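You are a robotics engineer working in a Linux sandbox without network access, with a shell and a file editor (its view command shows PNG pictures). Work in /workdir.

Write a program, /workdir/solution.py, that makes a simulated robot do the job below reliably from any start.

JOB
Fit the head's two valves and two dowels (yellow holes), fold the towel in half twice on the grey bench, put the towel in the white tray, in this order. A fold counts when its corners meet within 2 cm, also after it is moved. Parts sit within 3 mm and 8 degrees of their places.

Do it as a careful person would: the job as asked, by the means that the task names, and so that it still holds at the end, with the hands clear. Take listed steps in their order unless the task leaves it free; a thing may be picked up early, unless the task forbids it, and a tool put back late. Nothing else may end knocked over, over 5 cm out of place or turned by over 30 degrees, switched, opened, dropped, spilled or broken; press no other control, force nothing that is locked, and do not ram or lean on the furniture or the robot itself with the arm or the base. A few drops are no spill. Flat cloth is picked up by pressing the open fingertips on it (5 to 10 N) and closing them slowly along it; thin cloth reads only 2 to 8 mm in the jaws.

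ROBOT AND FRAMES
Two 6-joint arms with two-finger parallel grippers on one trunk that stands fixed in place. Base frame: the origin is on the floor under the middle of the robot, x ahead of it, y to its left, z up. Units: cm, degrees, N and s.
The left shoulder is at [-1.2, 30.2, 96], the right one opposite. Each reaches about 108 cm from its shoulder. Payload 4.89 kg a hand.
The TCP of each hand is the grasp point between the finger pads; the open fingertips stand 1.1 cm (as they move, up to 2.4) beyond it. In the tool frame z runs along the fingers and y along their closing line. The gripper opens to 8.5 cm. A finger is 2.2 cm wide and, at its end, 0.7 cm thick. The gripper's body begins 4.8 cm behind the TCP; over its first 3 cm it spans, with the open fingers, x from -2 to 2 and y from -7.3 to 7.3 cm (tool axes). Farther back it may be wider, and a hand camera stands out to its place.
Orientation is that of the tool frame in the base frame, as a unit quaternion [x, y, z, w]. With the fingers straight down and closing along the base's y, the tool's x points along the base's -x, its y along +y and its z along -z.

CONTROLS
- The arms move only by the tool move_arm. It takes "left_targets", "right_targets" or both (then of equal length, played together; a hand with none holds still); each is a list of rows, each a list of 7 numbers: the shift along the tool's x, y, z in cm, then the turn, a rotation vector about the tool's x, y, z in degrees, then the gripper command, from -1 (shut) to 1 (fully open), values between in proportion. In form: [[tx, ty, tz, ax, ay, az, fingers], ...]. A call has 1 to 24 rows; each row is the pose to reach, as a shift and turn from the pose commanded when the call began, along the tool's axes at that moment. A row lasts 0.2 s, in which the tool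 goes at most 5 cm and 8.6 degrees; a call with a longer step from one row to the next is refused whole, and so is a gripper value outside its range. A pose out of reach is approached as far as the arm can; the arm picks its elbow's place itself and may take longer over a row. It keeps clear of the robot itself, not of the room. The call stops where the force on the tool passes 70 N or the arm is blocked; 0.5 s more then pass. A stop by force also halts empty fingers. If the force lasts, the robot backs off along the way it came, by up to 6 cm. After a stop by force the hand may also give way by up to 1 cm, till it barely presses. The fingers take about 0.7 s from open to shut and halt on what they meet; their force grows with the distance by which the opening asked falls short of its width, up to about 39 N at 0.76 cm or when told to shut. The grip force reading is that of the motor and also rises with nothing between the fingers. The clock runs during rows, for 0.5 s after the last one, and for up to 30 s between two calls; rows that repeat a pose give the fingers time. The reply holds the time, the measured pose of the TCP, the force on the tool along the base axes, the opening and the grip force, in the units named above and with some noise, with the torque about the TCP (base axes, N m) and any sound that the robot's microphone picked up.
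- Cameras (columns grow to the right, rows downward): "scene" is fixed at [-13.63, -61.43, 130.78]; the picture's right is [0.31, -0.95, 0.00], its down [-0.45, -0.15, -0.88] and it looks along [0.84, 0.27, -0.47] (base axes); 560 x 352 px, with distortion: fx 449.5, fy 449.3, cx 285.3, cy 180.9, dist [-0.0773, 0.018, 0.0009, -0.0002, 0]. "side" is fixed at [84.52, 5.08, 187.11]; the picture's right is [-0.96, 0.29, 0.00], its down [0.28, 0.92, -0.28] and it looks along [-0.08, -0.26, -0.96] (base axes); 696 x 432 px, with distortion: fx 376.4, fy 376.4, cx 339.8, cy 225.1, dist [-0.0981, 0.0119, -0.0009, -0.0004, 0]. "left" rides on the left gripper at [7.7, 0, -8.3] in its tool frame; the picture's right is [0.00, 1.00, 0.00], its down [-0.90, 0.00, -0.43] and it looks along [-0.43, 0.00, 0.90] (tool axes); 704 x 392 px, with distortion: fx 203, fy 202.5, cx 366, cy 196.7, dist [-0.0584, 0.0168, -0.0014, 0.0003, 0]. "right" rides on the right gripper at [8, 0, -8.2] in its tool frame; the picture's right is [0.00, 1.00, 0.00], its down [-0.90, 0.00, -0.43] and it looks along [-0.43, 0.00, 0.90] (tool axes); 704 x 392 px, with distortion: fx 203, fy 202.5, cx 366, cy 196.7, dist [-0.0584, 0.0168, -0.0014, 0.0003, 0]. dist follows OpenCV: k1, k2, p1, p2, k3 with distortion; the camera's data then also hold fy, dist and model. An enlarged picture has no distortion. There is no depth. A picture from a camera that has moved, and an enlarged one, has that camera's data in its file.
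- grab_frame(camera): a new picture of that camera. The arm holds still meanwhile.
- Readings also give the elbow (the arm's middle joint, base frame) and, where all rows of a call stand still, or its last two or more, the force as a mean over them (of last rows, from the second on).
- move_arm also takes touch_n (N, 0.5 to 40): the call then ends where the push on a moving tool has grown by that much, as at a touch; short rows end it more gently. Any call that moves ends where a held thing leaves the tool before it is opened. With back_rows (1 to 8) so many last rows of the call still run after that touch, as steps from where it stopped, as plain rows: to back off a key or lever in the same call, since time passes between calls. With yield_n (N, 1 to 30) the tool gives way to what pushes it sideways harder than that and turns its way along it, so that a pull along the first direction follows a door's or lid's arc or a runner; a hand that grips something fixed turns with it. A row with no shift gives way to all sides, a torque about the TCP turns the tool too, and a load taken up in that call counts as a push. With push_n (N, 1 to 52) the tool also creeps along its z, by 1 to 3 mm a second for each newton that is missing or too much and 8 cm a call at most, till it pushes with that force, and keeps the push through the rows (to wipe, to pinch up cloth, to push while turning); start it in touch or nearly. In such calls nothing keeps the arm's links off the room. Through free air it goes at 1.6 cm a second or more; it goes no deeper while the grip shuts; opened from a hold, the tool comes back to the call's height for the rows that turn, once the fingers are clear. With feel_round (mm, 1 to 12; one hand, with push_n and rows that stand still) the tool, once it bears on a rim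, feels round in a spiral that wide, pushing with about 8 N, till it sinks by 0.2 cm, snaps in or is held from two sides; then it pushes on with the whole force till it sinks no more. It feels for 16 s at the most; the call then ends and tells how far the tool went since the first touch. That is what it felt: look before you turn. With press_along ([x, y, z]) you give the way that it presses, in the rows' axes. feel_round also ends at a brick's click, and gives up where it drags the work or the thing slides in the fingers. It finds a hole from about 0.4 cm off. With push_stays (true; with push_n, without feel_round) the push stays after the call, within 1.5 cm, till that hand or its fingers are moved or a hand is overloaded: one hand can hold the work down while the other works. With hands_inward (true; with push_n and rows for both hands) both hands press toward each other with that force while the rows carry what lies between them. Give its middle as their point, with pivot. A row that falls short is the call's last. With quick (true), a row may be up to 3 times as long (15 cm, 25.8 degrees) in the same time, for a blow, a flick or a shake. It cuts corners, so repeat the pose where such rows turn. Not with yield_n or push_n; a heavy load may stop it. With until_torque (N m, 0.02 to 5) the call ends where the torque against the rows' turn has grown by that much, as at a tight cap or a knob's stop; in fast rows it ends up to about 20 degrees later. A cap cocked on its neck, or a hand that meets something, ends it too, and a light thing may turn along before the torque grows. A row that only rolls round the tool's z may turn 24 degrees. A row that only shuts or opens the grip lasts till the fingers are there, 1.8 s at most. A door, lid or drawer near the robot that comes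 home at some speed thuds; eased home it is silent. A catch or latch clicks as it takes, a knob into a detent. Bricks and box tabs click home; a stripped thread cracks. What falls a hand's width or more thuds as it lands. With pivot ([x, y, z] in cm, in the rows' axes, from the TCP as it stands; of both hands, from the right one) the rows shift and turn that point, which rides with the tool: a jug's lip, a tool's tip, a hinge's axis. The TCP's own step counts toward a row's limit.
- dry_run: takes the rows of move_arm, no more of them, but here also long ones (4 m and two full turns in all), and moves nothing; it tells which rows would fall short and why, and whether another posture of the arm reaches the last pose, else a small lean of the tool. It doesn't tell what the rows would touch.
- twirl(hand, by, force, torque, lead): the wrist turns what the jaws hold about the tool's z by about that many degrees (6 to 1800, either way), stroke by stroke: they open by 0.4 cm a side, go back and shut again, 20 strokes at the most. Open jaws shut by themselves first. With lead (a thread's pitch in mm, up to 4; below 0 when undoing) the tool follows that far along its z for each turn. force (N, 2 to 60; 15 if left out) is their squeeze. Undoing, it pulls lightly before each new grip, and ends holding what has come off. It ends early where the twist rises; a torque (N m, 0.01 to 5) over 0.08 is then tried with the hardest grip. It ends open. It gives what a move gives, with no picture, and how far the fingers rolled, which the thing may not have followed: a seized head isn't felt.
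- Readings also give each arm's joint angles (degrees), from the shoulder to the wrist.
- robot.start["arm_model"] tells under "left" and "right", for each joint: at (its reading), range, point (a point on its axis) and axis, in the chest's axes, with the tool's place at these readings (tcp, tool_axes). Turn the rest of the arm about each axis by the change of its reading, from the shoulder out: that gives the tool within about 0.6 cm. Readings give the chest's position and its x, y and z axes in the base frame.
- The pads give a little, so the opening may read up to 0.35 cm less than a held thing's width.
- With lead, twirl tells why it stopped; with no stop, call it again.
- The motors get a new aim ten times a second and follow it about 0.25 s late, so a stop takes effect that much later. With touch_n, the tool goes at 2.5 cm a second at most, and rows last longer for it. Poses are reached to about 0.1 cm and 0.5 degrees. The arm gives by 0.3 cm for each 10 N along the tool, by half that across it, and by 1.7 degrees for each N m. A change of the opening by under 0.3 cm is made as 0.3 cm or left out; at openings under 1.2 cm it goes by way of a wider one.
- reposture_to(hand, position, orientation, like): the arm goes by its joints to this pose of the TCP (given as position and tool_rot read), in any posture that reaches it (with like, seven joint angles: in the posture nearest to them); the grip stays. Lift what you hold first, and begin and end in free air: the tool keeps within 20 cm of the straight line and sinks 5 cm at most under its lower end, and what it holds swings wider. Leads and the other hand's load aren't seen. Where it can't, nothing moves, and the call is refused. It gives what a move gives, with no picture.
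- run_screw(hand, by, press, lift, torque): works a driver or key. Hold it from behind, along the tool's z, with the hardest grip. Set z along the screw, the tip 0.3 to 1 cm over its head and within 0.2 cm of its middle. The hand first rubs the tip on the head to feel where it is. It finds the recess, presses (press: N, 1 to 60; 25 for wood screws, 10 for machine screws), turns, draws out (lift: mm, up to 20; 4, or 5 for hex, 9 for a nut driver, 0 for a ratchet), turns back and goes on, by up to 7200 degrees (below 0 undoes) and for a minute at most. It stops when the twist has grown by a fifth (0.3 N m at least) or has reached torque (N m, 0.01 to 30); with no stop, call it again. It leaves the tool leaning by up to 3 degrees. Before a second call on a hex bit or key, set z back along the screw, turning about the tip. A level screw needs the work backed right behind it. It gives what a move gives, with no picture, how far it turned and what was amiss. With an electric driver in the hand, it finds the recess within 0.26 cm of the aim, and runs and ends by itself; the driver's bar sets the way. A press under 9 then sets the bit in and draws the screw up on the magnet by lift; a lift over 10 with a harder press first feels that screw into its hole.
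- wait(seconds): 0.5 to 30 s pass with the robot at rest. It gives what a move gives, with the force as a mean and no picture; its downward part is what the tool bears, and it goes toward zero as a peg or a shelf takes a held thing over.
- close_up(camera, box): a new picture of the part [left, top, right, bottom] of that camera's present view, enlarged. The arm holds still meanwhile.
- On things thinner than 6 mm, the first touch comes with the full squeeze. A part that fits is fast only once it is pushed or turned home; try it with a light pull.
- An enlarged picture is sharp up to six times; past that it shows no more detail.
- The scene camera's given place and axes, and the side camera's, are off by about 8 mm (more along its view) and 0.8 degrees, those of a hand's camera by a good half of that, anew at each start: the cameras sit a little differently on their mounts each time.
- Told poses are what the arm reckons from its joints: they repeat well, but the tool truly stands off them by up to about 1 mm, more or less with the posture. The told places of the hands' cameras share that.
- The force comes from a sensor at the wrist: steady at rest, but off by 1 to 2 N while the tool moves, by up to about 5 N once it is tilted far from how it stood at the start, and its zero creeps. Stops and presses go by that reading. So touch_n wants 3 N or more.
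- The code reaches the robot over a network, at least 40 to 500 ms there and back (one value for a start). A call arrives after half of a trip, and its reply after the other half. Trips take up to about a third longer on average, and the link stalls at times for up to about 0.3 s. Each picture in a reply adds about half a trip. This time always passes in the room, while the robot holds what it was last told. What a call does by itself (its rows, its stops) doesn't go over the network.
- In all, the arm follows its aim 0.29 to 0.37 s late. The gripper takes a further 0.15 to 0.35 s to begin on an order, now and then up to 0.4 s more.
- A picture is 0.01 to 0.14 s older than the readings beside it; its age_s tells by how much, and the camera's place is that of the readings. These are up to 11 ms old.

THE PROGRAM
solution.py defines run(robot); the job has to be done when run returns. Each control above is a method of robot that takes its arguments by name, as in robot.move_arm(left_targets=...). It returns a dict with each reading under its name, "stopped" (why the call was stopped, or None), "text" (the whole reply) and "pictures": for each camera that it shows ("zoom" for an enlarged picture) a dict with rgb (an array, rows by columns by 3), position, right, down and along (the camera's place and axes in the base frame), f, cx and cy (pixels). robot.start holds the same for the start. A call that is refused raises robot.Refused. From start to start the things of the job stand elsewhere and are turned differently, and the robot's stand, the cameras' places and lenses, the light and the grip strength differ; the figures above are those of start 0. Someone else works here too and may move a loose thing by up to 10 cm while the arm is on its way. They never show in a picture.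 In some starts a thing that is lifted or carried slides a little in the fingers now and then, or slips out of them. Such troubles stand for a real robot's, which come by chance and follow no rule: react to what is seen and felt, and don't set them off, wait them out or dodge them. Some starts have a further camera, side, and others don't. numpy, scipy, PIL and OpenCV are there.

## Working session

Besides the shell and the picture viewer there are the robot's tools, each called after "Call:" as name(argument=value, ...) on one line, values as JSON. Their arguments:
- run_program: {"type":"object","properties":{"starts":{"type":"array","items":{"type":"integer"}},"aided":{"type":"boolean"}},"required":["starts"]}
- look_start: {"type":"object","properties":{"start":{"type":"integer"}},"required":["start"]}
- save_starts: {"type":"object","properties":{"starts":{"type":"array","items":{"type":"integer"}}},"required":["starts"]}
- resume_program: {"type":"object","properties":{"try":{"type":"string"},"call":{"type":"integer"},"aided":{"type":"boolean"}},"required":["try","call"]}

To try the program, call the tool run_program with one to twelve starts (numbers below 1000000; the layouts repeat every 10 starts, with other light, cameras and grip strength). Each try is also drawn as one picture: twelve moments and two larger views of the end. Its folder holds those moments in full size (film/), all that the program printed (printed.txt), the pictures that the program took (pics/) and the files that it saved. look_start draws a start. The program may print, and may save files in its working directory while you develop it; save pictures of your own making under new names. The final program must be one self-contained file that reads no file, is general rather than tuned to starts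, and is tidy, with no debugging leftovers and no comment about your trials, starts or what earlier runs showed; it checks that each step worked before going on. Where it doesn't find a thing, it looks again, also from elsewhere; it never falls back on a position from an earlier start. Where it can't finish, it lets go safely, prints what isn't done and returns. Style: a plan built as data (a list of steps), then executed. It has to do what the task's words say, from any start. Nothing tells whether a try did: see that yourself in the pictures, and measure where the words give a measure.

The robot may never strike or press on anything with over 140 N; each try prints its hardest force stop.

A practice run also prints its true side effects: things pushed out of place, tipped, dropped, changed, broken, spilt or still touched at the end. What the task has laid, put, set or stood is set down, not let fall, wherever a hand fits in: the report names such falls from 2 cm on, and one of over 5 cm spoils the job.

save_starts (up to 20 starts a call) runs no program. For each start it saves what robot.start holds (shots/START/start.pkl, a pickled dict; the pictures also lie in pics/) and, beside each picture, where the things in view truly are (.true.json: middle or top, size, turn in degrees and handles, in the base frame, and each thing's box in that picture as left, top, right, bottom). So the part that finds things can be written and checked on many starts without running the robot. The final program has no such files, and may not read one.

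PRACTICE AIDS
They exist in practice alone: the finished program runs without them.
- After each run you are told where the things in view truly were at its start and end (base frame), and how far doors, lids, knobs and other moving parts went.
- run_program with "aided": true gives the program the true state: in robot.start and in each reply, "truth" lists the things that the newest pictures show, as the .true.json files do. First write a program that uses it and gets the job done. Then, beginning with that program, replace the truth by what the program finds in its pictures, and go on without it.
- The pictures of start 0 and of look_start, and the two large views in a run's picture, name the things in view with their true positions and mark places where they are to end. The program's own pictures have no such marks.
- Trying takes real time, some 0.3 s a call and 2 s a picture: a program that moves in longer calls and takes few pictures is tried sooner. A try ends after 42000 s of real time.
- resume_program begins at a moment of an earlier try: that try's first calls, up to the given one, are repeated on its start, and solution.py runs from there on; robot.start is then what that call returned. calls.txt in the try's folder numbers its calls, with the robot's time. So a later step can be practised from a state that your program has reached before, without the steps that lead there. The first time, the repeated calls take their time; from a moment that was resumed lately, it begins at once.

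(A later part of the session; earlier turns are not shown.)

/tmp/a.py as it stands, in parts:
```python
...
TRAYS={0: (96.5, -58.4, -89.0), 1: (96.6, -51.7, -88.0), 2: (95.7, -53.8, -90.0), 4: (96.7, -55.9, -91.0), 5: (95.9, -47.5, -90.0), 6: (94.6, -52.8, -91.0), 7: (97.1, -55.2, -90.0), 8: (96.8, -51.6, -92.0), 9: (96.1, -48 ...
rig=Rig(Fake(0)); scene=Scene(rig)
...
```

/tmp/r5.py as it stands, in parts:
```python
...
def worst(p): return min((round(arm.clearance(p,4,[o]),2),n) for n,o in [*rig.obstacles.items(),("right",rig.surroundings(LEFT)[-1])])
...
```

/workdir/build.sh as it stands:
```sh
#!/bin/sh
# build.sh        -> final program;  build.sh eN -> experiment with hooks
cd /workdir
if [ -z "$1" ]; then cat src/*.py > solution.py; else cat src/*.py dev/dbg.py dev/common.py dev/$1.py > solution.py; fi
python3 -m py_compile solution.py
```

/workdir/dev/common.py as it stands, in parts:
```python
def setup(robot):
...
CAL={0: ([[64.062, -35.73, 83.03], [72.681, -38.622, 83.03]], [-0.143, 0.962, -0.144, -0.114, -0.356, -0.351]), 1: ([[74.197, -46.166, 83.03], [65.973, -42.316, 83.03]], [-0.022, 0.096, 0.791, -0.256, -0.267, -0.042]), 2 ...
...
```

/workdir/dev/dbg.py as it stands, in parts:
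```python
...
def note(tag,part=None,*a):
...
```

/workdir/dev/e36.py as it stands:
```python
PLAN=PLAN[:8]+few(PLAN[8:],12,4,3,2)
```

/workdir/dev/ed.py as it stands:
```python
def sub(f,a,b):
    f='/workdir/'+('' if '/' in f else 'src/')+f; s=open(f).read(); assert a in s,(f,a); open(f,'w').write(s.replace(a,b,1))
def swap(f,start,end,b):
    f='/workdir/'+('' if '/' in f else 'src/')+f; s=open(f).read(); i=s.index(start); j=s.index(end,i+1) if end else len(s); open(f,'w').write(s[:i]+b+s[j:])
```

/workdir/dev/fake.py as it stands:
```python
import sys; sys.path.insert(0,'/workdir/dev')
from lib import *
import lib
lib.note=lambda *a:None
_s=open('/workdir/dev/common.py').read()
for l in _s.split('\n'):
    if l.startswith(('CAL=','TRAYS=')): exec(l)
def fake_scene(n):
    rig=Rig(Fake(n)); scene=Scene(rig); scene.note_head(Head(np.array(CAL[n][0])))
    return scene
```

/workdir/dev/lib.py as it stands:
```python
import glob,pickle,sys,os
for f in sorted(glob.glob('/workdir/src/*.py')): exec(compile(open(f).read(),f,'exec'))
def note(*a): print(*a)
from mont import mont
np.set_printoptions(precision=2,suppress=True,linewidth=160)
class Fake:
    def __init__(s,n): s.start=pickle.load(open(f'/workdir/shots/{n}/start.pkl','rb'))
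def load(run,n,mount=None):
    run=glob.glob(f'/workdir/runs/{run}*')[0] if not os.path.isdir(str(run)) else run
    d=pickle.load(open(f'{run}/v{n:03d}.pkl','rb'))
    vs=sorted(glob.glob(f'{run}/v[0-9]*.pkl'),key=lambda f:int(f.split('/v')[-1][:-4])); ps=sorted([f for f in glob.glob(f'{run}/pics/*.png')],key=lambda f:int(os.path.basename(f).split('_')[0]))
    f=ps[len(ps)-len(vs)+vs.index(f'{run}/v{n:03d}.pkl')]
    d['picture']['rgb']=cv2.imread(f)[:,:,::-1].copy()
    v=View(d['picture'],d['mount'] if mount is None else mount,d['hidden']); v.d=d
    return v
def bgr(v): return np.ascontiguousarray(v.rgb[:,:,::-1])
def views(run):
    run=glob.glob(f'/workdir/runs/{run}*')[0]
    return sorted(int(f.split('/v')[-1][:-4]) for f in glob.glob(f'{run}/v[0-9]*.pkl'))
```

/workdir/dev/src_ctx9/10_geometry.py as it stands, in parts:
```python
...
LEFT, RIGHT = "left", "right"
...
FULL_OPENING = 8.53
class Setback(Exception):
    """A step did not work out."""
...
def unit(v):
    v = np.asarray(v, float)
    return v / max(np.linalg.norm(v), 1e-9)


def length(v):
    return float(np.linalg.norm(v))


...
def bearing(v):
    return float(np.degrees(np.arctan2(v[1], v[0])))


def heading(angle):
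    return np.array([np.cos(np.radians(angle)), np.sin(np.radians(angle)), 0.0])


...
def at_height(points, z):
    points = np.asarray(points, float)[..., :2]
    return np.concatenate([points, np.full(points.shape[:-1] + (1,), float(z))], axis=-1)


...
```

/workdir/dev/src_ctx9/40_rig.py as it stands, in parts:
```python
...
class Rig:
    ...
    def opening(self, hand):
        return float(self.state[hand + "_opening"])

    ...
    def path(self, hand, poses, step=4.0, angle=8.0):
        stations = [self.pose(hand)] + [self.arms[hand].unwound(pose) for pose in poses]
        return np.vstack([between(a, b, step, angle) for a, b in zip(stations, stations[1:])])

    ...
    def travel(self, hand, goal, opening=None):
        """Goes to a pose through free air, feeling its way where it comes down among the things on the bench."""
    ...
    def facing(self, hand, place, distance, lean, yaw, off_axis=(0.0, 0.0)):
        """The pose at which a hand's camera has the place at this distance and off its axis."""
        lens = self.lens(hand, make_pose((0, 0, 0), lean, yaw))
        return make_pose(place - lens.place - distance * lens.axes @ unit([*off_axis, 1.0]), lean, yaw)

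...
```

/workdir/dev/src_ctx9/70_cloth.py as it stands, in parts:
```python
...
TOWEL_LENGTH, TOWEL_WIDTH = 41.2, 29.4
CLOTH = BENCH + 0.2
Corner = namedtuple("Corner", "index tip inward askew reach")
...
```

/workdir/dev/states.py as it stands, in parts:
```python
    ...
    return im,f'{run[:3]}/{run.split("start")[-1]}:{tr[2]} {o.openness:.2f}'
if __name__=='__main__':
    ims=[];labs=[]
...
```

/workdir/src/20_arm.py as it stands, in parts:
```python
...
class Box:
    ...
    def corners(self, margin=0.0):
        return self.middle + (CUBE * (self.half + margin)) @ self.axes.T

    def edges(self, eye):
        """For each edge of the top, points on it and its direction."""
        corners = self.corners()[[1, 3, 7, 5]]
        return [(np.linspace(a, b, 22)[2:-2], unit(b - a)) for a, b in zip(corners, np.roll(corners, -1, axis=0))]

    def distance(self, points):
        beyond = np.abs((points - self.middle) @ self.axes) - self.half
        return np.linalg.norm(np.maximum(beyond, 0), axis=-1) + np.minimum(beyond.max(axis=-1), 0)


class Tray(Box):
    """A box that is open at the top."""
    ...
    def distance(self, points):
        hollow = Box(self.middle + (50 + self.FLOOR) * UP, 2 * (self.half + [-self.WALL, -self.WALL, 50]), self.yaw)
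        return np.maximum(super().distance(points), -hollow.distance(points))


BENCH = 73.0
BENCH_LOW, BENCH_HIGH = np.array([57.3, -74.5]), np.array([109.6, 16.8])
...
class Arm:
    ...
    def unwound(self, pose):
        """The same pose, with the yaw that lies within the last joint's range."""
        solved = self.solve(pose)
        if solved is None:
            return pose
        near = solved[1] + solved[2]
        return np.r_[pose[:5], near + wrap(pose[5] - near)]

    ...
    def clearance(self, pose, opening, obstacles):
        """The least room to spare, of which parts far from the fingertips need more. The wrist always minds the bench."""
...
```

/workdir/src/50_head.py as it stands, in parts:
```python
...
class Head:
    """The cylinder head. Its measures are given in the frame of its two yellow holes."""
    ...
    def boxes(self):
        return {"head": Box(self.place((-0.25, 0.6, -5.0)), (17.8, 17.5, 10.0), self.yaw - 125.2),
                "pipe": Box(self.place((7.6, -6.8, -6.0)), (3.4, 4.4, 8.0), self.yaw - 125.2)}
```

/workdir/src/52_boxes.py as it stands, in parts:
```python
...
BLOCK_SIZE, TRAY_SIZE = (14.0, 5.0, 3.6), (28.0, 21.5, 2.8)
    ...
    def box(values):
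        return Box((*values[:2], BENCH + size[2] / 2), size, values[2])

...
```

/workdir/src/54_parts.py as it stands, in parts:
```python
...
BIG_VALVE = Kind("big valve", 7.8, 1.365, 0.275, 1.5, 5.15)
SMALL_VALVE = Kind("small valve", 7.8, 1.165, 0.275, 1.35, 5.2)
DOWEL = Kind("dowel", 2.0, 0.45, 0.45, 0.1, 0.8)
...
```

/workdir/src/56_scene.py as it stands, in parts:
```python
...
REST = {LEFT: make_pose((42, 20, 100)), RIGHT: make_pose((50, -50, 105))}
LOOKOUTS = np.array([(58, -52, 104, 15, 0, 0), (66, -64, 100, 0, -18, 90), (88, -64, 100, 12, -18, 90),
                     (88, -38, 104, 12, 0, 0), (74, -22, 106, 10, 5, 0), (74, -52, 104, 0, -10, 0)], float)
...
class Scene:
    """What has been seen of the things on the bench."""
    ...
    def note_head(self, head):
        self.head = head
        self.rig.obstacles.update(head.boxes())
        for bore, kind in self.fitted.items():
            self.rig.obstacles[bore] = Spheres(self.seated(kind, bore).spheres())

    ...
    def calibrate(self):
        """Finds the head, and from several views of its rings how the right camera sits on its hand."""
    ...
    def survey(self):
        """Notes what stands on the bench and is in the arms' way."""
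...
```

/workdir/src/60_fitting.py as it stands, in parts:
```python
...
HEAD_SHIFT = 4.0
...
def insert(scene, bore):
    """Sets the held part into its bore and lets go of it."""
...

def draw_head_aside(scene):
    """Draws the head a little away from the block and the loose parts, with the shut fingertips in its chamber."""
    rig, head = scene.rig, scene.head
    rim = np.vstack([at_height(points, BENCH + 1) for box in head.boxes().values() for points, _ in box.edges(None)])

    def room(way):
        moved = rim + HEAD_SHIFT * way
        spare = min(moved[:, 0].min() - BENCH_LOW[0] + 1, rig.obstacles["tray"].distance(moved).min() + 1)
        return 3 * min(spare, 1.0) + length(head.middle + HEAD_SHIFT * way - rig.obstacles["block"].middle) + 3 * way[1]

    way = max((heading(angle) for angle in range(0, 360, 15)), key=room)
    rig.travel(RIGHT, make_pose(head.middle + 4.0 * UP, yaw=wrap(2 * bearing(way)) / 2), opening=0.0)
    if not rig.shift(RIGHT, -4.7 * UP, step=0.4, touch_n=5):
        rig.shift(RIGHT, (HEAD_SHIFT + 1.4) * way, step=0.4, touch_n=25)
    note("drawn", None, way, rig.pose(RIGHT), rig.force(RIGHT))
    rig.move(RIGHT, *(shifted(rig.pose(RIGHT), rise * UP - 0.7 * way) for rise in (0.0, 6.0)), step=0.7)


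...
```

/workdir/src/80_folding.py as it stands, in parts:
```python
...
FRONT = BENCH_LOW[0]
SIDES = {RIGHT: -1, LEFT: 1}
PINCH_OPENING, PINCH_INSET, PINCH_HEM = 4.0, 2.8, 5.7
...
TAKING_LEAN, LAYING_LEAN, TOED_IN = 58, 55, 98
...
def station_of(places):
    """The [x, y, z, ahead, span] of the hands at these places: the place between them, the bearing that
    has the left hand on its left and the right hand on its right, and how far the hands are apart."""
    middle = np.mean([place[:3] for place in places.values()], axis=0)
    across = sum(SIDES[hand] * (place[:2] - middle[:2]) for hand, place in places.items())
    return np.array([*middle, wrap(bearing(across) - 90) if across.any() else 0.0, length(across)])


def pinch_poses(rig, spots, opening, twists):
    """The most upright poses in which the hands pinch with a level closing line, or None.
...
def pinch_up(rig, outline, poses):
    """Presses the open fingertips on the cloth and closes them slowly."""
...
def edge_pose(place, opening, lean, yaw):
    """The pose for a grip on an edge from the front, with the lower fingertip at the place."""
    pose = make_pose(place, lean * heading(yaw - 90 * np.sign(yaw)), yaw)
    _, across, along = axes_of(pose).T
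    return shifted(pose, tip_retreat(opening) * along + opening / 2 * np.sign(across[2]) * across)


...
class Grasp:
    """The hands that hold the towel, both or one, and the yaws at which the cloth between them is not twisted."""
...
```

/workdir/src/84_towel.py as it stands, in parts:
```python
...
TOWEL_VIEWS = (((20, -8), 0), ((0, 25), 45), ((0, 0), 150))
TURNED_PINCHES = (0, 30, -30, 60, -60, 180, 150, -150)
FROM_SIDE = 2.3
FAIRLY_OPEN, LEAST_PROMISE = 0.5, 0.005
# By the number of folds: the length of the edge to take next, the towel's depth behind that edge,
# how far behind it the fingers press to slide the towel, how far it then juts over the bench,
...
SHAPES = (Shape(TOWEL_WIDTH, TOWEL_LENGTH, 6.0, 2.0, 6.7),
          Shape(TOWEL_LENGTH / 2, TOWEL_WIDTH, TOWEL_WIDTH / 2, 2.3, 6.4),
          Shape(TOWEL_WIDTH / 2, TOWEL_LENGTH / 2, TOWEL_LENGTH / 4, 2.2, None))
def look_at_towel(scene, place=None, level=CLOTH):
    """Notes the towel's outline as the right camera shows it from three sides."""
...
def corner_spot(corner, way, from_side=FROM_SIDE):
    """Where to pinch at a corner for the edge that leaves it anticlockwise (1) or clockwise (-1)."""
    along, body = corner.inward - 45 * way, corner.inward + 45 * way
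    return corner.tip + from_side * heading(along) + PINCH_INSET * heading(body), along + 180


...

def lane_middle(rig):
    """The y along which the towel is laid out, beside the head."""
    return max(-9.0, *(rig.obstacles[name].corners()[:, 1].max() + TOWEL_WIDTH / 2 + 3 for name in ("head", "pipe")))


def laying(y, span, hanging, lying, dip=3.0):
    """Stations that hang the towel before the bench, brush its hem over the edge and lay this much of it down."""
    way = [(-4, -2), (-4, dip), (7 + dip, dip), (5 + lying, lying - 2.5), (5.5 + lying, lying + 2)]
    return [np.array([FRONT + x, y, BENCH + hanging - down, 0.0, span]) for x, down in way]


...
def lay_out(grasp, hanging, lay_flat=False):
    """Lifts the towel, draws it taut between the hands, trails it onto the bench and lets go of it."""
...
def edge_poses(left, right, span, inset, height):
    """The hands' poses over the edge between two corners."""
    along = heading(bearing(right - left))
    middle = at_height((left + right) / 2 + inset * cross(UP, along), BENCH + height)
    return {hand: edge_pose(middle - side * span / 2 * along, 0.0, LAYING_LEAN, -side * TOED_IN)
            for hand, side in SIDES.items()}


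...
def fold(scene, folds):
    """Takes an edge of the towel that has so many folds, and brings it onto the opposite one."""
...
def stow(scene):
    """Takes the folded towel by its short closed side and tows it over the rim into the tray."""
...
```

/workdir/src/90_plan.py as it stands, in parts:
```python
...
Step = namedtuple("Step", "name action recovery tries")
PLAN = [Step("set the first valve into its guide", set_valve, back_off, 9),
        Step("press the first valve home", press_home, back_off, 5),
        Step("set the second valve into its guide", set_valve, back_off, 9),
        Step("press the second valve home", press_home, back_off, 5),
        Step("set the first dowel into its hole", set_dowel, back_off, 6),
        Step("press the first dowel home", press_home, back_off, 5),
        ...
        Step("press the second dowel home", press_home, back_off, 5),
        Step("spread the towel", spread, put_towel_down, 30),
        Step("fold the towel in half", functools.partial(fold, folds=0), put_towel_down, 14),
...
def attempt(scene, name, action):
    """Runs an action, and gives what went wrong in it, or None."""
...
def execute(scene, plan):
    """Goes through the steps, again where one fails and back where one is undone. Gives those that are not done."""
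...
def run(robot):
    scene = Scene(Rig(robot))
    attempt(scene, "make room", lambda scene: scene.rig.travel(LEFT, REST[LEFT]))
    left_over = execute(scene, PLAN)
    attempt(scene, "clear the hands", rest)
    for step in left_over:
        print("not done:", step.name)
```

```bash
cd /workdir && cat > /tmp/t2.py <<'E'
import sys; sys.path.insert(0,'/workdir/dev')
from fake import *
scene=fake_scene(0); rig=scene.rig
P={LEFT:REST[LEFT],RIGHT:REST[RIGHT]}
rig.pose=lambda h:rig.arms[h].unwound(P[h])
for x in range(62,104,5):
    row=[]
    for y in (12,6,2,-4,-10,-20,-35,-50,-60):
        middle=np.array([x,y,BENCH]); s=''
        for lean,yaw in TOWEL_VIEWS:
            choices = [(length(more), rig.facing(RIGHT, middle, 45 - more[0] / 2, np.add(lean, more), yaw, (0.0, -0.25)))
                   for more in itertools.product(range(0, 26, 5), range(0, -41, -10))]
            ok=[c for c,p in sorted(choices,key=lambda c:c[0]) if rig.clearance(RIGHT,p,FULL_OPENING)>2]
            s+='%3d'%ok[0] if ok else ' XX'
        row.append(s)
    print(x,' |'.join(row))
middle=np.array([71,1.7,BENCH])
for lean,yaw in TOWEL_VIEWS:
  for more in ((0,0),(0,-20),(0,20),(-15,0),(-15,15)):
    p=rig.facing(RIGHT, middle, 45, np.add(lean,more), yaw, (0.0, -0.25)); print(yaw,more,p,rig.clearance(RIGHT,p,8.5),rig.clearance(RIGHT,p,8.5,[LEFT]))
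E
python3 /tmp/t2.py; python3 dev/states.py 5 6 089_start80
```

```text
62  XX  0  0 | XX  0  0 | 25  0  0 |  0  0  0 |  0  0  0 |  0  0  0 |  0 10  0 |  0 20 10 |  0 30 20
67  XX  0 10 | XX  0  0 | XX  0  0 |  0  0  0 |  0  0  0 |  0  0  0 |  0  5  0 |  0 20 10 |  0 30 20
72  XX  0 15 | XX  0  0 | XX  0  0 |  0  0  0 |  0  0  0 |  0  0  0 |  0  5  0 |  0 20 10 |  0 30 20
77  XX  0 XX | XX  0  5 |  0  0  5 |  0  0  0 |  0  0  0 |  0  0  0 |  0 10  0 |  0 20  0 |  0 30 10
82  XX  0 XX |  5  0 10 |  0  0  5 |  0  0  5 |  0  0  5 |  0  0  0 |  0 10  0 |  0 20  0 |  0 30 10
87  XX  0 XX | XX  0 15 |  0  0 10 |  0  0 10 |  0  0  5 |  0  0  5 |  0 10  0 |  0 20  0 |  0 30 10
92  XX  5 XX | XX  5 15 |  0  5 15 |  0  5 10 |  0  5 10 |  0  5  5 |  0 11  5 |  0 20  5 |  0 30 11
97  XX 10 XX | XX 10 20 |  5 10 20 |  0 10 15 |  0  5 15 |  0  5 10 |  0 14 10 |  0 22 10 |  0 31 14
102  XX 20 XX | XX 15 25 | 10 15 25 |  5 15 20 |  0 10 20 |  0 10 15 |  0 15 15 |  0 25 15 |  0 33 18
0 (0, 0) [ 58.6    6.29 103.86  20.    -8.     0.  ] -0.4038337830576655 12.835141364503205
0 (0, -20) [ 59.02  17.08 100.33  20.   -28.     0.  ] -9.445409477933485 7.694359424547761
0 (0, 20) [ 58.64  -5.06 103.47  20.    12.     0.  ] 15.307186464349945 22.57474321226162
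0 (-15, 0) [ 67.06   6.4  106.01   5.    -8.     0.  ] 4.5541986036568245 4.5541986036568245
0 (-15, 15) [ 67.06  -2.34 106.09   5.     7.     0.  ] 15.314387675543461 15.314387675543461
45 (0, 0) [ 70.25 -13.11 103.12   0.    25.    45.  ] 20.820079595225245 20.820079595225245
45 (0, -20) [ 70.25  -1.92 106.37   0.     5.    45.  ] 16.549832384251633 16.549832384251633
45 (0, 20) [ 70.25 -22.52  96.23   0.    45.    45.  ] 11.21843218171751 11.21843218171751
45 (-15, 0) [ 78.64 -12.99 102.2  -15.    25.    45.  ] 17.93848910655945 17.93848910655945
45 (-15, 15) [ 78.2  -20.22  97.39 -15.    40.    45.  ] 14.727385887833487 14.727385887833487
150 (0, 0) [ 71.87   1.15 106.56   0.     0.   150.  ] 11.218459261466993 11.218459261466993
150 (0, -20) [ 71.87  12.66 104.72   0.   -20.   150.  ] -100.0 -100.0
150 (0, 20) [ 71.87 -10.29 104.34   0.    20.   150.  ] 22.785371411164174 22.785371411164174
150 (-15, 0) [ 80.52   1.15 105.19 -15.     0.   150.  ] -100.0 -100.0
150 (-15, 15) [ 80.41  -7.38 103.92 -15.    15.   150.  ] -100.0 -100.0
```

View /tmp/m.png

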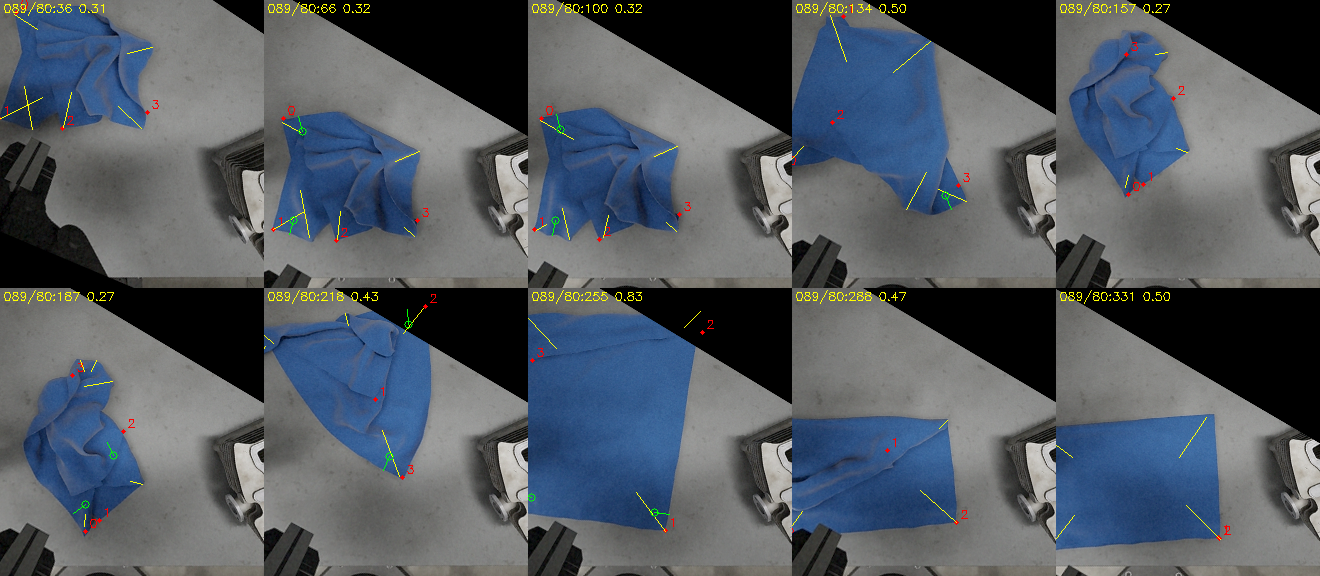

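```bash
cd /workdir && cat > dev/p1.py <<'E'
from ed import *
f='84_towel.py'
sub(f,'range(0, -41, -10))]','range(-40, 31, 10))]')
swap(f,'def lane_middle(','def laying(','''def beside_head(rig):
    """The y from which on the towel's middle has room beside the head."""
    return max(rig.obstacles[name].corners()[:, 1].max() for name in ("head", "pipe")) + TOWEL_WIDTH / 2 + 3


def lane_middle(rig):
    """The y along which the towel is laid out."""
    return float(np.clip(beside_head(rig), *LANES))


def clear_lane(scene):
    """Draws the head a little to the right if the bench is too narrow for the towel on its left."""
    if beside_head(scene.rig) > max(LANES):
        scene.survey()
        draw_head_aside(scene, heading(-90))


''')
sub(f,'FROM_SIDE = 2.3\n','FROM_SIDE = 2.3\nLANES = (-9.0, -0.5)\n')
g='60_fitting.py'
swap(g,'def draw_head_aside(','    way = max((heading','''def draw_head_aside(scene, wish):
    """Draws the head a little in about the wished way, with the shut fingertips in its chamber."""
    rig, head = scene.rig, scene.head
    rim = np.vstack([at_height(points, BENCH + 1) for box in head.boxes().values() for points, _ in box.edges(None)])

    def merit(way):
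        moved = rim + HEAD_SHIFT * way
        gaps = [moved[:, 0] - BENCH_LOW[0], *(rig.obstacles[name].distance(moved) for name in ("tray", "block"))]
        return min(np.min(gaps), 0.0) + 2 * way @ unit(wish)

''')
sub(g,'key=room)','key=merit)')
sub(g,'''            draw_head_aside(scene)
''','''            from_block = heading(bearing(scene.head.middle - scene.rig.obstacles["block"].middle))
            draw_head_aside(scene, from_block + 0.75 * heading(90))
''')
sub('90_plan.py','''        Step("spread the towel"''','''        Step("make room for the towel", clear_lane, back_off, 3),
        Step("spread the towel"''')
sub('90_plan.py','attempt(scene, "make room", ','attempt(scene, "take the left hand aside", ')
E
python3 dev/p1.py; grep -n "PLAN\[" dev/e3[356].py dev/e4[0-8].py; sed -i 's/PLAN\[8:\]/PLAN[9:]/; s/PLAN\[:8\]+/PLAN[:9]+/' dev/e3[36].py dev/e4[0-8].py
cat > dev/kin.py <<'E'
# kinematics-only pass through the towel steps
import sys; sys.path.insert(0,'/workdir/dev')
from fake import *
import lib
lib.tw=lib.HOOK=lambda *a:None
class O:
    def __init__(s,*a): pass
    def still_in(s,v): return True
    def extreme(s,t): return W.extreme(t)
    def squared(s,t,o): return t
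class W:
    @staticmethod
    def extreme(t): return W.pts[np.argmax(W.pts@heading(t))]
lib.Outline=O; lib.hem_is_caught=lambda g:False
class E:
    def __init__(s,*a): pass
    def agreement(s,t): return [1,1,1,1]
lib.Edges=E
def make(n,sh):
    scene=fake_scene(n); rig=scene.rig
    scene.note_head(Head(np.array(CAL[n][0])+[*sh,0]))
    rig.obstacles['tray']=tray=Tray((*TRAYS[n][:2],BENCH+1.4),TRAY_SIZE,TRAYS[n][2])
    P={LEFT:REST[LEFT],RIGHT:REST[RIGHT]}; rig.worst=(9,None)
    rig.pose=lambda h:rig.arms[h].unwound(P[h]); rig.opening=lambda h:max(rig.asked[h],0.25)
    rig.force=lambda h:np.array([0,-5*SIDES[h]*(station_of(P)[4]>24.5),7.])
    rig.look=rig.zoom=lambda *a:None; scene.blotted=lambda *a:None; rig.unwind=lambda h:None
    def look_round():
        for p in LOOKOUTS: rig.travel(RIGHT,p,opening=0.)
    scene.look_round=look_round; lib.find_tray=lambda v:tray
    def play(paths,openings=None,**k):
        for i in range(len(next(iter(paths.values())))):
            for h,p in paths.items():
                P[h]=np.array(p[i])
                if openings: rig.asked[h]=openings[h][i]
            if i%2==0:
                for h in paths: rig.worst=min(rig.worst,(round(rig.clearance(h,P[h],rig.opening(h),['bench']),1),h,P[h].round().tolist()),key=lambda w:w[0])
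            if k.get('touch_n')==3 and station_of(P)[4]>24.8: return 'touch'
    rig.play=play
    return scene
def rect(x,y,yaw,d,w): return np.array([np.array([x,y,CLOTH])+a*heading(yaw)+b*w/2*heading(yaw+90) for a,b in ((0,1),(0,-1),(d,-1),(d,1))])
def check(n,sh,yaw=0):
    scene=make(n,sh); rig=scene.rig; y=lane_middle(rig); out=[]
    def do(name,f):
        rig.worst=(9,None)
        try: f(); out.append(f'{name} {rig.worst if rig.worst[0]<0.3 else rig.worst[0]}')
        except Setback as e: out.append(f'{name} FAIL {e}')
    def sp():
        l,r=rect(62,y,yaw,35,29.4)[:2]; C=lambda t,a:Corner(0,t,a,0,9)
        spots={RIGHT:corner_spot(C(r,yaw+45),-1),LEFT:corner_spot(C(l,yaw-45),1)}
        poses=pinch_poses(rig,spots,PINCH_OPENING,TURNED_PINCHES)
        if not poses: raise Setback('no pinch')
        pinch_up(rig,O(),poses); lay_out(Grasp(rig,spots=spots),TOWEL_LENGTH-PINCH_HEM); look_at_towel(scene,(78.,y))
    def fo(k):
        c=rect(62,y,yaw,35,29.4) if k==0 else np.roll(rect(61.5,y,0,20.6,29.4),1,axis=0)
        lib.edge_to_take=lambda s,f:c[:2]; scene.folds=k; scene.towel=O()
        W.pts=rect(FRONT+SHAPES[k].trailed,y,0,10,SHAPES[k].edge); lib.check_towel=lambda *a:None
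        fold(scene,k)
    def st():
        c=np.roll(rect(62.5,y,0,14.7,20.6),1,axis=0); lib.edge_to_take=lambda s,f:c[:2]; scene.folds=2; scene.towel=O()
        lib.packet=lambda *a:rig.obstacles['tray'].middle[None]; stow(scene)
    def al(rig,l,r):
        rig.travel(RIGHT, REST[RIGHT]); rig.travel(LEFT, edge_poses(l,r, TOWEL_WIDTH - 2 * FROM_SIDE, 6.5, 7.0)[LEFT], opening=0.0); rig.travel(LEFT, REST[LEFT])
    lib.align_left_camera=al
    do('spread',sp); do('f1',lambda:fo(0)); do('f2',lambda:fo(1)); do('stow',st)
    return f'{n} {sh} yaw {yaw} lane {y:.1f} ({beside_head(rig):.1f}): '+' | '.join(out)
if __name__=='__main__':
    from multiprocessing import Pool
    jobs=eval(sys.argv[1])
    with Pool(os.cpu_count()) as p:
        for r in p.starmap(check,jobs): print(r)
E
nproc; time python3 dev/kin.py "[(n,sh,yaw) for n,sh,yaw in [(0,(0,0),0),(0,(0,6),0),(0,(5,5),10),(4,(0,0),-10),(4,(0,3),0),(4,(0,6),0),(7,(0,6),0),(7,(-4,6),-10),(3,(0,8),10),(5,(0,0),0),(1,(-3,9),0),(9,(0,10),0)]]"
```

```text
dev/e33.py:5:    execute(scene,few(PLAN[8:],4,1,1,1))
dev/e35.py:1:PLAN=PLAN[:8]
dev/e36.py:1:PLAN=PLAN[:8]+few(PLAN[8:],12,4,3,2)
dev/e40.py:10:    if attempt(scene,'first',first) is None: execute(scene,few(PLAN[10+FOLDS:UPTO],1,1))
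dev/e41.py:10:    plan=few(PLAN[8:],*TRIES); first=0 if FOLDS is None else FOLDS+1
dev/e42.py:8:    plan=few(PLAN[8:],*TRIES); first=0 if FOLDS is None else FOLDS+1
dev/e47.py:12:    execute(scene,few(PLAN[3:4],1))
dev/e48.py:5:    execute(scene,few(PLAN[FIRST:LAST],*[3]*8))
2
0 (0, 0) yaw 0 lane -6.5 (-6.5): spread 0.5 | f1 0.4 | f2 3.7 | stow 0.8
0 (0, 6) yaw 0 lane -0.5 (-0.5): spread 0.5 | f1 0.4 | f2 3.3 | stow 0.6
0 (5, 5) yaw 10 lane -1.5 (-1.5): spread 1.0 | f1 1.1 | f2 2.3 | stow 0.6
4 (0, 0) yaw -10 lane -3.8 (-3.8): spread 1.8 | f1 0.8 | f2 3.2 | stow 1.0
4 (0, 3) yaw 0 lane -0.8 (-0.8): spread 1.0 | f1 0.8 | f2 3.2 | stow 0.5
4 (0, 6) yaw 0 lane -0.5 (2.2): spread 1.0 | f1 (-1.6, 'right', [68.0, -13.0, 77.0, 54.0, 8.0, 98.0]) | f2 2.2 | stow 0.3
7 (0, 6) yaw 0 lane -2.1 (-2.1): spread 0.5 | f1 (-0.3, 'right', [67.0, -15.0, 76.0, 54.0, 8.0, 98.0]) | f2 1.8 | stow 1.0
7 (-4, 6) yaw -10 lane -2.1 (-2.1): spread 0.4 | f1 (-3.0, 'right', [66.0, -15.0, 74.0, 54.0, 8.0, 98.0]) | f2 (-0.4, 'right', [66.0, -10.0, 75.0, 54.0, 8.0, 98.0]) | stow 0.8
3 (0, 8) yaw 10 lane -1.5 (-1.5): spread 0.5 | f1 (-0.9, 'right', [68.0, -14.0, 77.0, 54.0, 8.0, 98.0]) | f2 2.3 | stow 0.5
5 (0, 0) yaw 0 lane -9.0 (-21.7): spread 2.9 | f1 2.0 | f2 3.8 | stow 1.6
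1 (-3, 9) yaw 0 lane -5.4 (-5.4): spread 0.5 | f1 (-0.2, 'right', [68.0, -18.0, 77.0, 54.0, 8.0, 98.0]) | f2 0.5 | stow 1.6
9 (0, 10) yaw 0 lane -4.4 (-4.4): spread 0.4 | f1 (-1.2, 'right', [67.0, -17.0, 76.0, 54.0, 8.0, 98.0]) | f2 1.0 | stow 1.3
real	0m28.291s
user	0m55.294s
sys	0m0.084s
```

```bash
cd /workdir && cat > dev/p1.py <<'E'
from ed import *
f='84_towel.py'
swap(f,'def beside_head(','def lane_middle(','''def beside_head(rig):
    """The least y of the towel's middle at which the towel and the hand that folds it have room beside the head."""
    boxes = [rig.obstacles[name] for name in ("head", "pipe")]
    side = max(box.corners()[:, 1].max() for box in boxes) + 3
    while any(rig.arms[RIGHT].clearance(edge_pose((x, side + FROM_SIDE, BENCH + 2), 0.0, LAYING_LEAN, TOED_IN),
                                        2.0, boxes) < 1.0 for x in FRONT + np.arange(0, 13, 4)) and side < 0:
        side += 0.5
    return side + TOWEL_WIDTH / 2


''')
sub(f,'LANES = (-9.0, -0.5)','LANES = (-9.0, 0.0)')
E
python3 dev/p1.py; time python3 dev/kin.py "[(n,(0,0),0) for n in range(10)]+[(0,(0,6),0),(4,(0,6),0),(7,(0,6),0),(7,(-4,6),-10),(3,(0,8),10),(1,(-3,9),0),(9,(0,10),0)]"; python3 - <<'E'
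import glob,re,pickle,numpy as np
for d in sorted(glob.glob('/workdir/runs/0[6-8]*')):
    vs=sorted(glob.glob(d+'/v[0-9]*.pkl'))
    if len(vs)<60: continue
    H=[]
    for f in vs[:12]+vs[-40:]:
        t=[t for t in pickle.load(open(f,'rb'))['truth'] or [] if 'head' in t['name']]
        if t: H.append(np.r_[t[0]['centre'][:2],t[0]['yaw']])
    if H and np.linalg.norm((H[-1]-H[0])[:2])>2: print(d[-11:],H[0],H[-1]-H[0])
E
```

```text
0 (0, 0) yaw 0 lane -4.0 (-4.0): spread 1.2 | f1 0.9 | f2 3.8 | stow 0.8
1 (0, 0) yaw 0 lane -8.9 (-8.9): spread 3.0 | f1 2.0 | f2 3.8 | stow 1.6
2 (0, 0) yaw 0 lane -9.0 (-10.9): spread 2.9 | f1 2.0 | f2 3.8 | stow 1.5
3 (0, 0) yaw 0 lane -6.5 (-6.5): spread 2.0 | f1 1.5 | f2 3.8 | stow 1.5
4 (0, 0) yaw 0 lane 0.0 (1.2): spread 1.0 | f1 1.9 | f2 3.4 | stow 1.0
5 (0, 0) yaw 0 lane -9.0 (-16.7): spread 2.9 | f1 2.0 | f2 3.8 | stow 1.6
6 (0, 0) yaw 0 lane -7.8 (-7.8): spread 3.0 | f1 1.2 | f2 3.8 | stow 1.3
7 (0, 0) yaw 0 lane -2.1 (-2.1): spread 1.3 | f1 1.4 | f2 2.7 | stow 1.4
8 (0, 0) yaw 0 lane -9.0 (-9.1): spread 2.3 | f1 1.8 | f2 3.8 | stow 0.8
9 (0, 0) yaw 0 lane -8.9 (-8.9): spread 1.3 | f1 1.9 | f2 3.8 | stow 1.3
0 (0, 6) yaw 0 lane 0.0 (2.0): spread 0.5 | f1 0.4 | f2 3.4 | stow 0.6
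4 (0, 6) yaw 0 lane 0.0 (7.2): spread 1.0 | f1 (-1.2, 'right', [68.0, -12.0, 77.0, 54.0, 8.0, 98.0]) | f2 2.6 | stow 0.3
7 (0, 6) yaw 0 lane 0.0 (3.9): spread 0.9 | f1 0.7 | f2 3.2 | stow 1.0
7 (-4, 6) yaw -10 lane 0.0 (4.4): spread 0.7 | f1 (-2.1, 'right', [66.0, -12.0, 75.0, 54.0, 8.0, 98.0]) | f2 1.7 | stow 0.8
3 (0, 8) yaw 10 lane 0.0 (1.5): spread 0.9 | f1 0.4 | f2 3.4 | stow 0.5
1 (-3, 9) yaw 0 lane 0.0 (2.1): spread 1.0 | f1 1.1 | f2 3.4 | stow 1.6
9 (0, 10) yaw 0 lane 0.0 (1.1): spread 0.7 | f1 1.0 | f2 3.4 | stow 1.3
079_start63 [ 72.7 -37.9 -70. ] [ 1.   6.5 -1. ]
079_start64 [ 68.7 -32.7  25. ] [0.  6.6 3. ]
079_start67 [ 69.  -36.9  57. ] [ 3.5 -4.6 -4. ]
084_start80 [  69.5  -38.2 -144. ] [  5.    6.7 -10. ]
real	0m44.374s
user	1m22.996s
sys	0m0.109s
```

```bash
cd /workdir && cat > dev/p1.py <<'E'
from ed import *
f='84_towel.py'
swap(f,'def beside_head(','def lane_middle(','''def beside_head(rig):
    """The least y of the towel's middle at which the towel and the hand that folds it have room beside the head."""
    boxes = [rig.obstacles[name] for name in ("head", "pipe")]
    for side in max(box.corners()[:, 1].max() for box in boxes) + np.arange(3, 12, 0.5):
        folding = edge_pose((FRONT + 10, side + FROM_SIDE, BENCH + 2), 0.0, LAYING_LEAN, TOED_IN)
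        if rig.arms[RIGHT].clearance(folding, 0.0, boxes) > 0.5:
            break
    return side + TOWEL_WIDTH / 2


''')
E
python3 dev/p1.py; time python3 dev/kin.py "[(n,(0,0),0) for n in range(10)]+[(0,(0,6),0),(4,(0,6),0),(7,(0,6),0),(7,(-4,6),-10),(3,(0,8),10),(1,(-3,9),0),(9,(0,10),0)]"
```

```text
0 (0, 0) yaw 0 lane -6.0 (-6.0): spread 0.5 | f1 0.4 | f2 3.8 | stow 0.8
1 (0, 0) yaw 0 lane -9.0 (-14.4): spread 2.9 | f1 2.0 | f2 3.8 | stow 1.6
2 (0, 0) yaw 0 lane -9.0 (-12.4): spread 2.9 | f1 2.0 | f2 3.8 | stow 1.5
3 (0, 0) yaw 0 lane -7.5 (-7.5): spread 1.4 | f1 0.9 | f2 3.8 | stow 1.5
4 (0, 0) yaw 0 lane -3.8 (-3.8): spread 1.0 | f1 0.8 | f2 3.2 | stow 1.0
5 (0, 0) yaw 0 lane -9.0 (-21.7): spread 2.9 | f1 2.0 | f2 3.8 | stow 1.6
6 (0, 0) yaw 0 lane -9.0 (-13.8): spread 2.1 | f1 2.0 | f2 3.8 | stow 1.3
7 (0, 0) yaw 0 lane -4.6 (-4.6): spread 1.3 | f1 1.1 | f2 3.8 | stow 1.4
8 (0, 0) yaw 0 lane -9.0 (-10.1): spread 2.3 | f1 1.8 | f2 3.8 | stow 0.8
9 (0, 0) yaw 0 lane -9.0 (-9.9): spread 1.2 | f1 1.8 | f2 3.8 | stow 1.3
0 (0, 6) yaw 0 lane -0.0 (-0.0): spread 0.5 | f1 0.4 | f2 3.4 | stow 0.6
4 (0, 6) yaw 0 lane 0.0 (2.2): spread 1.0 | f1 (-1.2, 'right', [68.0, -12.0, 77.0, 54.0, 8.0, 98.0]) | f2 2.6 | stow 0.3
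7 (0, 6) yaw 0 lane 0.0 (1.4): spread 0.9 | f1 0.7 | f2 3.2 | stow 1.0
7 (-4, 6) yaw -10 lane 0.0 (3.4): spread 0.7 | f1 (-2.1, 'right', [66.0, -12.0, 75.0, 54.0, 8.0, 98.0]) | f2 1.7 | stow 0.8
3 (0, 8) yaw 10 lane 0.0 (0.5): spread 0.9 | f1 0.4 | f2 3.4 | stow 0.5
1 (-3, 9) yaw 0 lane 0.0 (0.1): spread 1.0 | f1 1.1 | f2 3.4 | stow 1.6
9 (0, 10) yaw 0 lane 0.0 (0.1): spread 0.7 | f1 1.0 | f2 3.4 | stow 1.3
real	0m44.650s
user	1m22.964s
sys	0m0.100s
```

```bash
cd /workdir && cat > dev/e49.py <<'E'
# resume after fitting: draw the head out of the lane
LANES=(-9,-3)
def run(robot):
    rig=setup(robot); rig.obstacles={}; scene=Scene(rig)
    scene.calibrate(); scene.fitted={"big guide":BIG_VALVE,"small guide":SMALL_VALVE,"first hole":DOWEL,"second hole":DOWEL}; scene.note_head(scene.head)
    note('beside',None,beside_head(rig))
    execute(scene,PLAN[8:9]); scene.look_round(); note('beside',None,beside_head(rig))
E
./build.sh e49
```

```text
(no output)
```

Call:
resume_program(try="084_start80", call=298, aided=true)

```text
start 80: the program ran to its end; ended at 602 s after 50 calls; force stops 0; side effects: none; picture: runs/090_start80/film.png
truly, at the start (base frame, cm): scraped cylinder head middle [69.5, -38.2, 78.0], turned -144.0 degrees; big lapped valve middle [66.7, -69.8, 73.8], turned 112.0 degrees; small lapped valve middle [75.7, -69.7, 73.7], turned 166.0 degrees; dowel sleeve middle [63.4, -57.9, 77.6], turned -94.0 degrees; dowel sleeve middle [63.1, -61.3, 77.6], turned -94.0 degrees; towel middle [84.3, -5.0, 74.8], its own corners [[82.3, -8.0, 73.1], [85.6, -15.5, 75.6], [96.4, -8.4, 73.1], [78.0, 8.6, 73.1]], 30% lying open; white tray top [96.5, -58.4, 73.4], turned -89.0 degrees; valve block middle [68.0, -59.9, 75.2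], turned -94.0 degrees
truly, at the end (base frame, cm): scraped cylinder head middle [74.7, -35.0, 78.0], turned -152.0 degrees; big lapped valve middle [74.2, -35.2, 77.7], turned 9.0 degrees; small lapped valve middle [72.9, -32.4, 77.7], turned -156.0 degrees; dowel sleeve middle [77.7, -35.9, 83.2], turned -73.0 degrees; dowel sleeve middle [69.6, -31.8, 83.2], turned -56.0 degrees; towel middle [84.3, -5.0, 74.8], its own corners [[82.3, -8.0, 73.1], [85.6, -15.5, 75.6], [96.4, -8.4, 73.1], [78.0, 8.6, 73.1]], 30% lying open; grey bench top [83.5, -28.8, 73.0], turned -90.0 degrees; white tray top [96.5, -58.4, 73.4], turned -89.0 degrees; valve block middle [68.0, -59.9, 75.2], turned -94.0 degrees; white tray middle [96.5, -58.4, 74.4], turned -89.0 degrees
```

```bash
cd /workdir && cat runs/090*/log.txt | cut -c1-200; ./build.sh e36
```

```text
14 545s calibrated 12 [69.57, -28.09, 77.54, -32.48, 0.05, 0.26, -0.17, -0.04, -0.48, -0.08] [0.17, 1.19]
14 545s beside -0.18
14 545s STEP make room for the towel
30 577s drawn [-0.0, -1.0, 0.0] [73.6, -35.63, 82.48, 0.08, 0.24, 90.16] [0.2, 6.0, 2.6]
48 602s beside -3.55
```

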